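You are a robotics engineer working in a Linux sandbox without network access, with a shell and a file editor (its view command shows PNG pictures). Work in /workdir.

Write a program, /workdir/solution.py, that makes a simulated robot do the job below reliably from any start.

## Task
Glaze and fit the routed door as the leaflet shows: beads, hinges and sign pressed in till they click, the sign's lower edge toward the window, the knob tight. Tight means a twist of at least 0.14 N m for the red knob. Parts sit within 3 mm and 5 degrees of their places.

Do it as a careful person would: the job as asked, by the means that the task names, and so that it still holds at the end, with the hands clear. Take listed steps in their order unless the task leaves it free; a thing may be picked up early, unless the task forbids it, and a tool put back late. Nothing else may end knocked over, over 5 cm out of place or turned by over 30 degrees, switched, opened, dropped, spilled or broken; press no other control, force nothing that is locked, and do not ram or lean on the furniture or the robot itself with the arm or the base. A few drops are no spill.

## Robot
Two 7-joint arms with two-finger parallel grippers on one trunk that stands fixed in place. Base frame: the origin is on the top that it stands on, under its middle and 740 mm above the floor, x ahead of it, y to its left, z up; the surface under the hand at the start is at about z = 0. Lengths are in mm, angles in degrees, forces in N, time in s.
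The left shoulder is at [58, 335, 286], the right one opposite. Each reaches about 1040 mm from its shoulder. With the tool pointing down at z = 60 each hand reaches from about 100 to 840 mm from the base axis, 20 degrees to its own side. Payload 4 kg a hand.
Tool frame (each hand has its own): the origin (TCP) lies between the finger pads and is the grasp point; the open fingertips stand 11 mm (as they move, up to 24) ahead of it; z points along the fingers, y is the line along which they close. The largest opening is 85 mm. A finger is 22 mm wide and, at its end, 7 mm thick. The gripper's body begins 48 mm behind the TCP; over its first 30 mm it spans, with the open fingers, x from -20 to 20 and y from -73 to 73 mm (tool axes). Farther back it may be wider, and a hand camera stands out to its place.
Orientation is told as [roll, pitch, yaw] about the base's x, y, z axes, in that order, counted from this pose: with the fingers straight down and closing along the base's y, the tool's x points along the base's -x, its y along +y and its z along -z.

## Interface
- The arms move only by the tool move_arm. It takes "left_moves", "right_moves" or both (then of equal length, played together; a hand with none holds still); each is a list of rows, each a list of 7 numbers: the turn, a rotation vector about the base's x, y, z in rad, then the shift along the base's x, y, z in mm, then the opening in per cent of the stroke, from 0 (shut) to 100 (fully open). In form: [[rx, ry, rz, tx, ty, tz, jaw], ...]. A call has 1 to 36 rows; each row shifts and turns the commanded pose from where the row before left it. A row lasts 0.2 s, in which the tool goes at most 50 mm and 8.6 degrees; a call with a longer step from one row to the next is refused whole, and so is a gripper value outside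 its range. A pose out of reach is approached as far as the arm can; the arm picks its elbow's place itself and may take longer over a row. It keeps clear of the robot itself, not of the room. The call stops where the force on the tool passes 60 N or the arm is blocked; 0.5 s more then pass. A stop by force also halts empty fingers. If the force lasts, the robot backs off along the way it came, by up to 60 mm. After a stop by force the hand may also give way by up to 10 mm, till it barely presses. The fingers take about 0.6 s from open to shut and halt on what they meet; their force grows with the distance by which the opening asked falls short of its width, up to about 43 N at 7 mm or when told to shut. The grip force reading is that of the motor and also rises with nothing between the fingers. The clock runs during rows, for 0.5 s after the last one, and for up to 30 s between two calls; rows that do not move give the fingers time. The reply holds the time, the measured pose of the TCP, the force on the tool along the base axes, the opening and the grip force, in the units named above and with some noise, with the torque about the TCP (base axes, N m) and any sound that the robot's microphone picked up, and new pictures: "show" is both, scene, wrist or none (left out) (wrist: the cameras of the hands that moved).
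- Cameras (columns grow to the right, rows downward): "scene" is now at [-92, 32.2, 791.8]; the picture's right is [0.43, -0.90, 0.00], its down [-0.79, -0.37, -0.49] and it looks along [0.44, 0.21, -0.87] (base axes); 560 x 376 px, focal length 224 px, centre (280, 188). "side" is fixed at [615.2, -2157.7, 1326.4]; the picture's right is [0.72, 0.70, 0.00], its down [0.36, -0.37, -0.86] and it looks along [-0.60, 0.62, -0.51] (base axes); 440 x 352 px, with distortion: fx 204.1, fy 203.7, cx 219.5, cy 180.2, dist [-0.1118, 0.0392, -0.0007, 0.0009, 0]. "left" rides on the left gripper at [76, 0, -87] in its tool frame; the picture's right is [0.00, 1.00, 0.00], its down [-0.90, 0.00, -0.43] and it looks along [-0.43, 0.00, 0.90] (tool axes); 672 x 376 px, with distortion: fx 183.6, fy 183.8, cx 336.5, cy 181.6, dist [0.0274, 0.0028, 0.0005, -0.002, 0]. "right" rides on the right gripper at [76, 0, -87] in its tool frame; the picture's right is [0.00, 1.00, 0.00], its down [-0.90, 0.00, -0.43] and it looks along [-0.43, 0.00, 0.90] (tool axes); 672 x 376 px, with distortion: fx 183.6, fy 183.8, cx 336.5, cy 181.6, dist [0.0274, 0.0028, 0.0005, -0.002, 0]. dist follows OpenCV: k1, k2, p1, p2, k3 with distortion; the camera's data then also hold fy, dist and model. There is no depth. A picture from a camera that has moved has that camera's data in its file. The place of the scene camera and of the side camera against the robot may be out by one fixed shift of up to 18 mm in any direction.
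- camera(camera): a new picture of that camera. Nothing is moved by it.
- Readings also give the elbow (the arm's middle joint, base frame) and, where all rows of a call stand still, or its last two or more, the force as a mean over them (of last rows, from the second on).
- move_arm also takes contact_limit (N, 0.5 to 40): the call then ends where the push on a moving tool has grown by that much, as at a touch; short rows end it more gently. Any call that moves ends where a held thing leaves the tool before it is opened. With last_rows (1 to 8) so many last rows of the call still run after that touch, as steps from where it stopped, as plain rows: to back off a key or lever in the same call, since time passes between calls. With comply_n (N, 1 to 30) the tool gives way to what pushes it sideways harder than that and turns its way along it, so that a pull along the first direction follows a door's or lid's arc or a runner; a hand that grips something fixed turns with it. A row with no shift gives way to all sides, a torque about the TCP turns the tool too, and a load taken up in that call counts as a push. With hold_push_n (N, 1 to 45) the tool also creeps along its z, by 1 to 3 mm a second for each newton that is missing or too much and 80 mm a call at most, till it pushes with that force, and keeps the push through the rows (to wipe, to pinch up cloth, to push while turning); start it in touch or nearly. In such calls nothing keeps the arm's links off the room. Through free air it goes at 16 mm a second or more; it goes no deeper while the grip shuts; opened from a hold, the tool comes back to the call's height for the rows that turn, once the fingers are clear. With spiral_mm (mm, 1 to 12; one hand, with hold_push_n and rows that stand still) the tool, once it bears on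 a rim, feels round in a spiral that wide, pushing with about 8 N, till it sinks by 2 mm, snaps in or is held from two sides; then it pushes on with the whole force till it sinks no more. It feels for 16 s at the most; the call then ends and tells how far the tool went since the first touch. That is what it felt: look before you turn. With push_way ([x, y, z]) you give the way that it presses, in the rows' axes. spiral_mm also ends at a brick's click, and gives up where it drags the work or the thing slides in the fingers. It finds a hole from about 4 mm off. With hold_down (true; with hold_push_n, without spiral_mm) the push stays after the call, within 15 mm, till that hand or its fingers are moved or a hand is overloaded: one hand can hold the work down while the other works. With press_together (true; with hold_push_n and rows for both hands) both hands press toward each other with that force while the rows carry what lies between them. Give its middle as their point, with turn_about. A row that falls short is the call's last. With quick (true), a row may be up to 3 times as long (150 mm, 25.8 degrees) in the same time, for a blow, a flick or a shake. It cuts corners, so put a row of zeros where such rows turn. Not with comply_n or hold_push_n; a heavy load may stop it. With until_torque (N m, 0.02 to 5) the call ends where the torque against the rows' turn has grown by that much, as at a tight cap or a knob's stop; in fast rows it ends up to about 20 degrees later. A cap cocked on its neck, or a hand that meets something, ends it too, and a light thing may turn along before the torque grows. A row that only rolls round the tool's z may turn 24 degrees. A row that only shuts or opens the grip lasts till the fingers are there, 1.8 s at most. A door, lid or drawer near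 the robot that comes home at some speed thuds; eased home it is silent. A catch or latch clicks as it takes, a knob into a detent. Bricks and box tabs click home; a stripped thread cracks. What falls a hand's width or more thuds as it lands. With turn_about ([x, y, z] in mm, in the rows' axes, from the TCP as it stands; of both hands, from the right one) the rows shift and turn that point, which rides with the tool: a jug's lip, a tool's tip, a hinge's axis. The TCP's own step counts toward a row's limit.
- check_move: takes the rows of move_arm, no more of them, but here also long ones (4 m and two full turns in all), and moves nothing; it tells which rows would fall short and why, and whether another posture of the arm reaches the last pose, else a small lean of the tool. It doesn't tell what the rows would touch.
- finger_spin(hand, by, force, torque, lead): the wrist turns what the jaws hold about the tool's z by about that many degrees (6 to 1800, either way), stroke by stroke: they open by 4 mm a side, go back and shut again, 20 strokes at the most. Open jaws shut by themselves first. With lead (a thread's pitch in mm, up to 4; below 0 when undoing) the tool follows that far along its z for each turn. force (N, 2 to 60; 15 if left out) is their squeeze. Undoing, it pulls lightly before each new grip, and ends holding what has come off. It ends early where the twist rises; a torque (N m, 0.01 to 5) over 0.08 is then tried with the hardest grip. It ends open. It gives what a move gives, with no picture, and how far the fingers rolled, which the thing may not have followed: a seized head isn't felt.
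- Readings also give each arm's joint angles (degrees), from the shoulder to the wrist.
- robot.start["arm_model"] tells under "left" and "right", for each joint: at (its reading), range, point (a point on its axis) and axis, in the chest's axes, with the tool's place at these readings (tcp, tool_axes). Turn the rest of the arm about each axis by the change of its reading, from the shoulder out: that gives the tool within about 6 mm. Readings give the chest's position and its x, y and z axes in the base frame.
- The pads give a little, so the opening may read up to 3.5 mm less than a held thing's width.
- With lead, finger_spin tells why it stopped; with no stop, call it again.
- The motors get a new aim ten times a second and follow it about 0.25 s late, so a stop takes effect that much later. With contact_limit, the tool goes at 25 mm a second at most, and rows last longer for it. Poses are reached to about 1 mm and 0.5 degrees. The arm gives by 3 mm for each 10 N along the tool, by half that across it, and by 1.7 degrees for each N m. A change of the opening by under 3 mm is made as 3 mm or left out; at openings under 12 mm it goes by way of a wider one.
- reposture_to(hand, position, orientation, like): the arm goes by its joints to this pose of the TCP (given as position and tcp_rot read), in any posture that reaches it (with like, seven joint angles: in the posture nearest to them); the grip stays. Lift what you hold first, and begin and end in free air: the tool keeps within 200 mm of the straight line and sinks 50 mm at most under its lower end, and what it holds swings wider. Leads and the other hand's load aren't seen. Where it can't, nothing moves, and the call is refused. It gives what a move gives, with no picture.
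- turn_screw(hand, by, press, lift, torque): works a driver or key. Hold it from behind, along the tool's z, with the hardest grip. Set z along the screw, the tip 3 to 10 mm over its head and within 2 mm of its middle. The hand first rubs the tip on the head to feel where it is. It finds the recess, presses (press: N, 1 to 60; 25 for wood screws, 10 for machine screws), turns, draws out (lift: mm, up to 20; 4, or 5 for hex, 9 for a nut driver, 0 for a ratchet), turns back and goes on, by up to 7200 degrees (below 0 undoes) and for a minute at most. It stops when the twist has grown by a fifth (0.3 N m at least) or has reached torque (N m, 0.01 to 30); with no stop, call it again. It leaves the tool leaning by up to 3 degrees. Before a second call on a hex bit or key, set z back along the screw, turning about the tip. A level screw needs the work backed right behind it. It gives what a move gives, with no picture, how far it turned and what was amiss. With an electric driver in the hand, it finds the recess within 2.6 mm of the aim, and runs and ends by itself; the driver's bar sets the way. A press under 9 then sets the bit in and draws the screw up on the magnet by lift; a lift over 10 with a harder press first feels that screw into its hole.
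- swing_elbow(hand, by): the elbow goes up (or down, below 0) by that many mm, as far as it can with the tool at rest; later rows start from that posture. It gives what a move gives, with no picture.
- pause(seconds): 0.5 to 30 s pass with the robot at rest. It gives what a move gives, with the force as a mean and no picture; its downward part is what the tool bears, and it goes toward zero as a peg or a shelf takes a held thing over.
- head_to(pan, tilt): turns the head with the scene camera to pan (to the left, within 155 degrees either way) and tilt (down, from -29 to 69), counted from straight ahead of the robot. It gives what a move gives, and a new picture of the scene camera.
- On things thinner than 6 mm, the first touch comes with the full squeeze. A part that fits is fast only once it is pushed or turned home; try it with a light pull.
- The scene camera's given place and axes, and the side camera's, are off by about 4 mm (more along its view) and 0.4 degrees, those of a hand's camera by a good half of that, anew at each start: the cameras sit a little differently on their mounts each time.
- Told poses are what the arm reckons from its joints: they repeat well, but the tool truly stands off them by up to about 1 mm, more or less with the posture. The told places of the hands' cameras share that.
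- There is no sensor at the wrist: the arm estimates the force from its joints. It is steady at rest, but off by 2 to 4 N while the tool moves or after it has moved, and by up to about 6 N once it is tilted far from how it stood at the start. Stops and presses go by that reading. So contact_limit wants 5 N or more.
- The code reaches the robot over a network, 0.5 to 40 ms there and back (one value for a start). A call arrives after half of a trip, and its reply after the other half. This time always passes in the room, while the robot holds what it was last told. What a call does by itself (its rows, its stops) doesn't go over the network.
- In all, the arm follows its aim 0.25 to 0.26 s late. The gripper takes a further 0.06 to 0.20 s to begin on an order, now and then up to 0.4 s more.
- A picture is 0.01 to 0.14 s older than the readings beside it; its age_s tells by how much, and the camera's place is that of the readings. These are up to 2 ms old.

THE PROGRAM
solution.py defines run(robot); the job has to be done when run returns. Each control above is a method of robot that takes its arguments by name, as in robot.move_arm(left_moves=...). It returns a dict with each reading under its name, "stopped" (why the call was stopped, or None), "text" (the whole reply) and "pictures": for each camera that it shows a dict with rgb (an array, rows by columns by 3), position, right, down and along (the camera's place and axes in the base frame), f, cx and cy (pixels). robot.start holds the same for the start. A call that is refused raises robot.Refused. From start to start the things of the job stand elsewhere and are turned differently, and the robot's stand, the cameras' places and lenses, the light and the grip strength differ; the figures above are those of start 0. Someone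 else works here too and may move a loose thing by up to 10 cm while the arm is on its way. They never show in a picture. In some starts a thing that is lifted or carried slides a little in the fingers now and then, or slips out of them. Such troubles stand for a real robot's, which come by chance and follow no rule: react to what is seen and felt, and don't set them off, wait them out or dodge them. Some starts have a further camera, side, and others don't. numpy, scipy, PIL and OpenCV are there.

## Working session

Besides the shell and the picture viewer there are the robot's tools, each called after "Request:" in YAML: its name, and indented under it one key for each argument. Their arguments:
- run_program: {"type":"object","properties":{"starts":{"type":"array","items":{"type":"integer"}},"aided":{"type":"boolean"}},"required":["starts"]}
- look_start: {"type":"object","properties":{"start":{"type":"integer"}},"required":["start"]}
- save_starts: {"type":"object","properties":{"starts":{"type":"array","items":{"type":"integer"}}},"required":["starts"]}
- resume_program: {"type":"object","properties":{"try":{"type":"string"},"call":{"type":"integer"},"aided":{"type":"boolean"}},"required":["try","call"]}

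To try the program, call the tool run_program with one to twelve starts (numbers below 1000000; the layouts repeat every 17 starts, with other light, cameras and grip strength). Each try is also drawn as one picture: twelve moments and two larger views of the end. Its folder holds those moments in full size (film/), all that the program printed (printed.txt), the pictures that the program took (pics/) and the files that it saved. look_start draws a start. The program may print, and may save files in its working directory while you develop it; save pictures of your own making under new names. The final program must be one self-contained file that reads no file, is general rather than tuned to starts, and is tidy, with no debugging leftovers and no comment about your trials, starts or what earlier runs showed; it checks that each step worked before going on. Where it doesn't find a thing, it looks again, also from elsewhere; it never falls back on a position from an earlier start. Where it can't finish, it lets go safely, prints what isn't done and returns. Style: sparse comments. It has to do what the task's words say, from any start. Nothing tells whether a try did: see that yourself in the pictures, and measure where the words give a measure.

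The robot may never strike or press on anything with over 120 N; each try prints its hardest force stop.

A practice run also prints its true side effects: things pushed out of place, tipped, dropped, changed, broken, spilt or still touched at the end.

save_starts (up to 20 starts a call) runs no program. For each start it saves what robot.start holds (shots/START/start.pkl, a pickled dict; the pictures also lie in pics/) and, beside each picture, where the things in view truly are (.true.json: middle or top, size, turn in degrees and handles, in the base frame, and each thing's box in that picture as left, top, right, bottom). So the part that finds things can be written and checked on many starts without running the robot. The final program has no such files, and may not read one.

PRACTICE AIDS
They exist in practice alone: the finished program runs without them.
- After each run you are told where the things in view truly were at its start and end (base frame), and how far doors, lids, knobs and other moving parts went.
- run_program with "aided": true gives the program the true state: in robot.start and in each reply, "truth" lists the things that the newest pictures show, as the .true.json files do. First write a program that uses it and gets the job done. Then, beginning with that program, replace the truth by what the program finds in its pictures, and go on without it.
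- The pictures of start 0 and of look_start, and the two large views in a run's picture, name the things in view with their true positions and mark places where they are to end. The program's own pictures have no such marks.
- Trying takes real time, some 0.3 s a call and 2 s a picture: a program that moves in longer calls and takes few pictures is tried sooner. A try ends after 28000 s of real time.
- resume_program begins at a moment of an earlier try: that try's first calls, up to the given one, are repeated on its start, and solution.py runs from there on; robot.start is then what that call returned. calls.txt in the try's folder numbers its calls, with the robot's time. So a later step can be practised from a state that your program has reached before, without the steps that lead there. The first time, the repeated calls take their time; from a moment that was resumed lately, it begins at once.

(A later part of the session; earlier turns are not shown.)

View /workdir/v/r212.png

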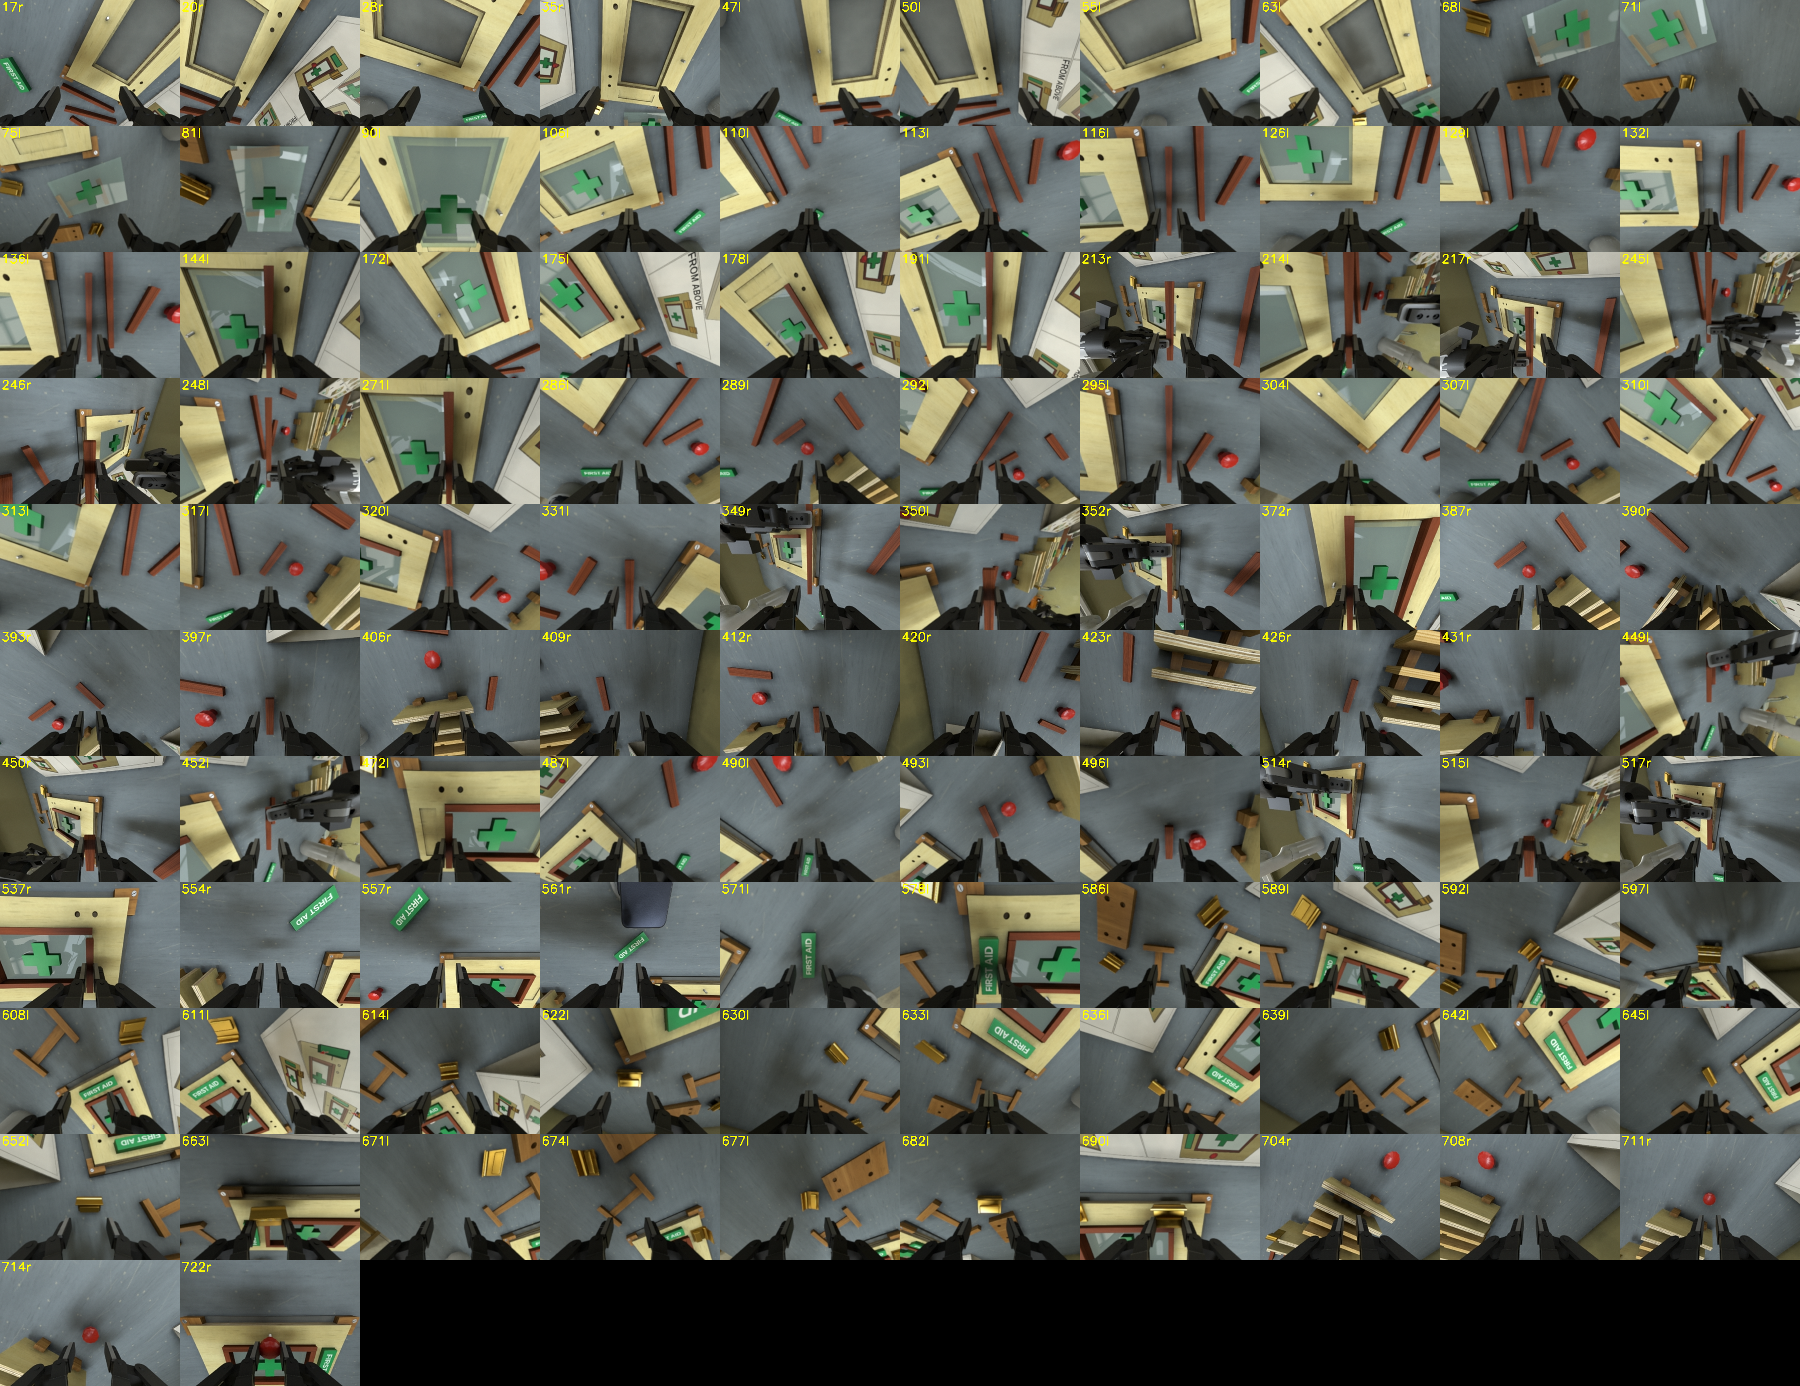

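View /workdir/v/r201.png

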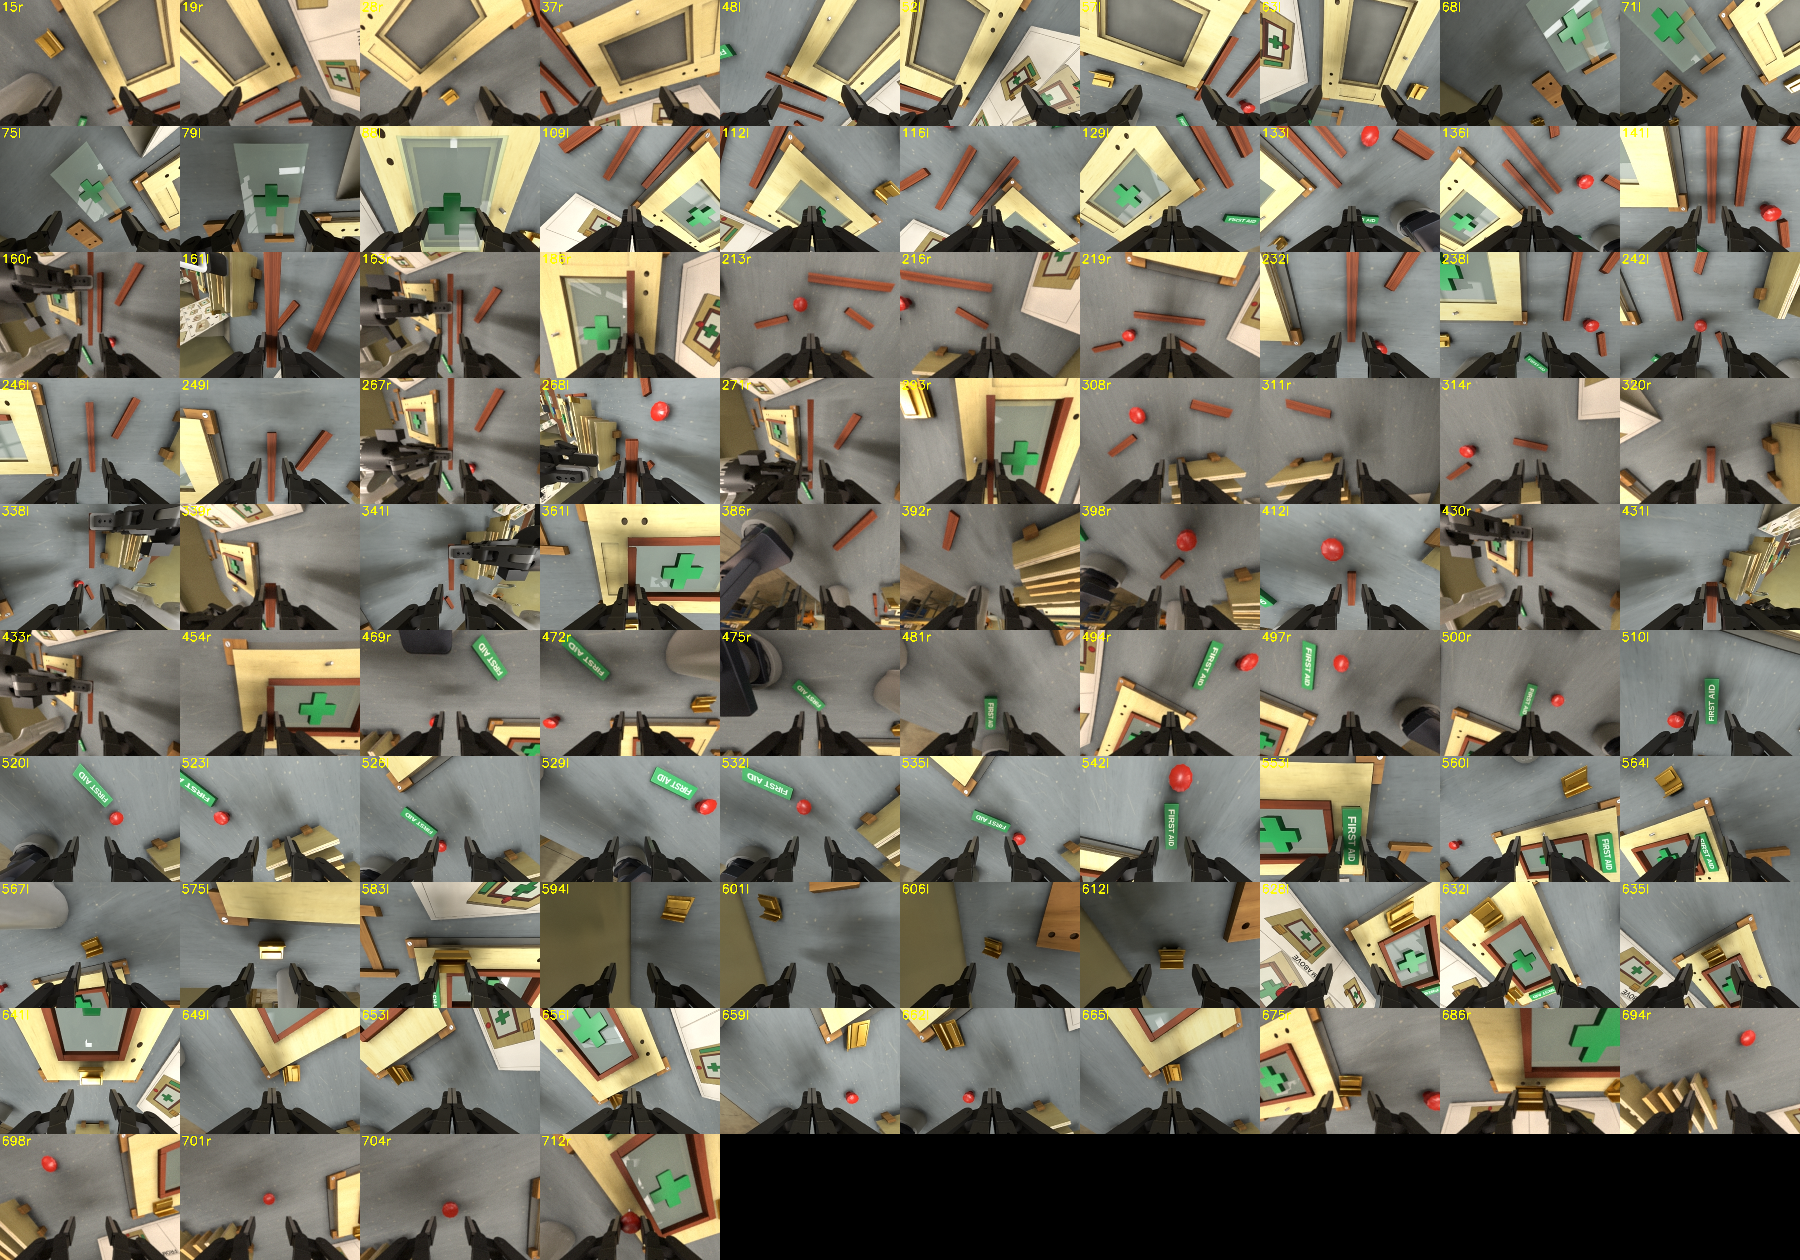

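```bash
cd /workdir && cmp solution.py old/final_059.py && cmp solution.py runs/065_start202/solution.py && python3 -m py_compile solution.py && tail -15 solution.py && grep -cE "pickle|trace\(|open\(" solution.py
```

```text
                self.park(hand, [self.room.door @ DOWN])


def run(robot):
    job = Job(robot)
    todo = [(kind, target) for kind, targets in STEPS for target in targets]
    try:
        job.begin()
        while todo:
            job.fit(*todo[0])
            del todo[0]
    except (Trouble, robot.Refused) as trouble:
        print(f'Stopped: {trouble}. Not done: {", ".join(kind.name for kind, _ in todo)}.')
    with contextlib.suppress(robot.Refused):
        job.finish()
0
```

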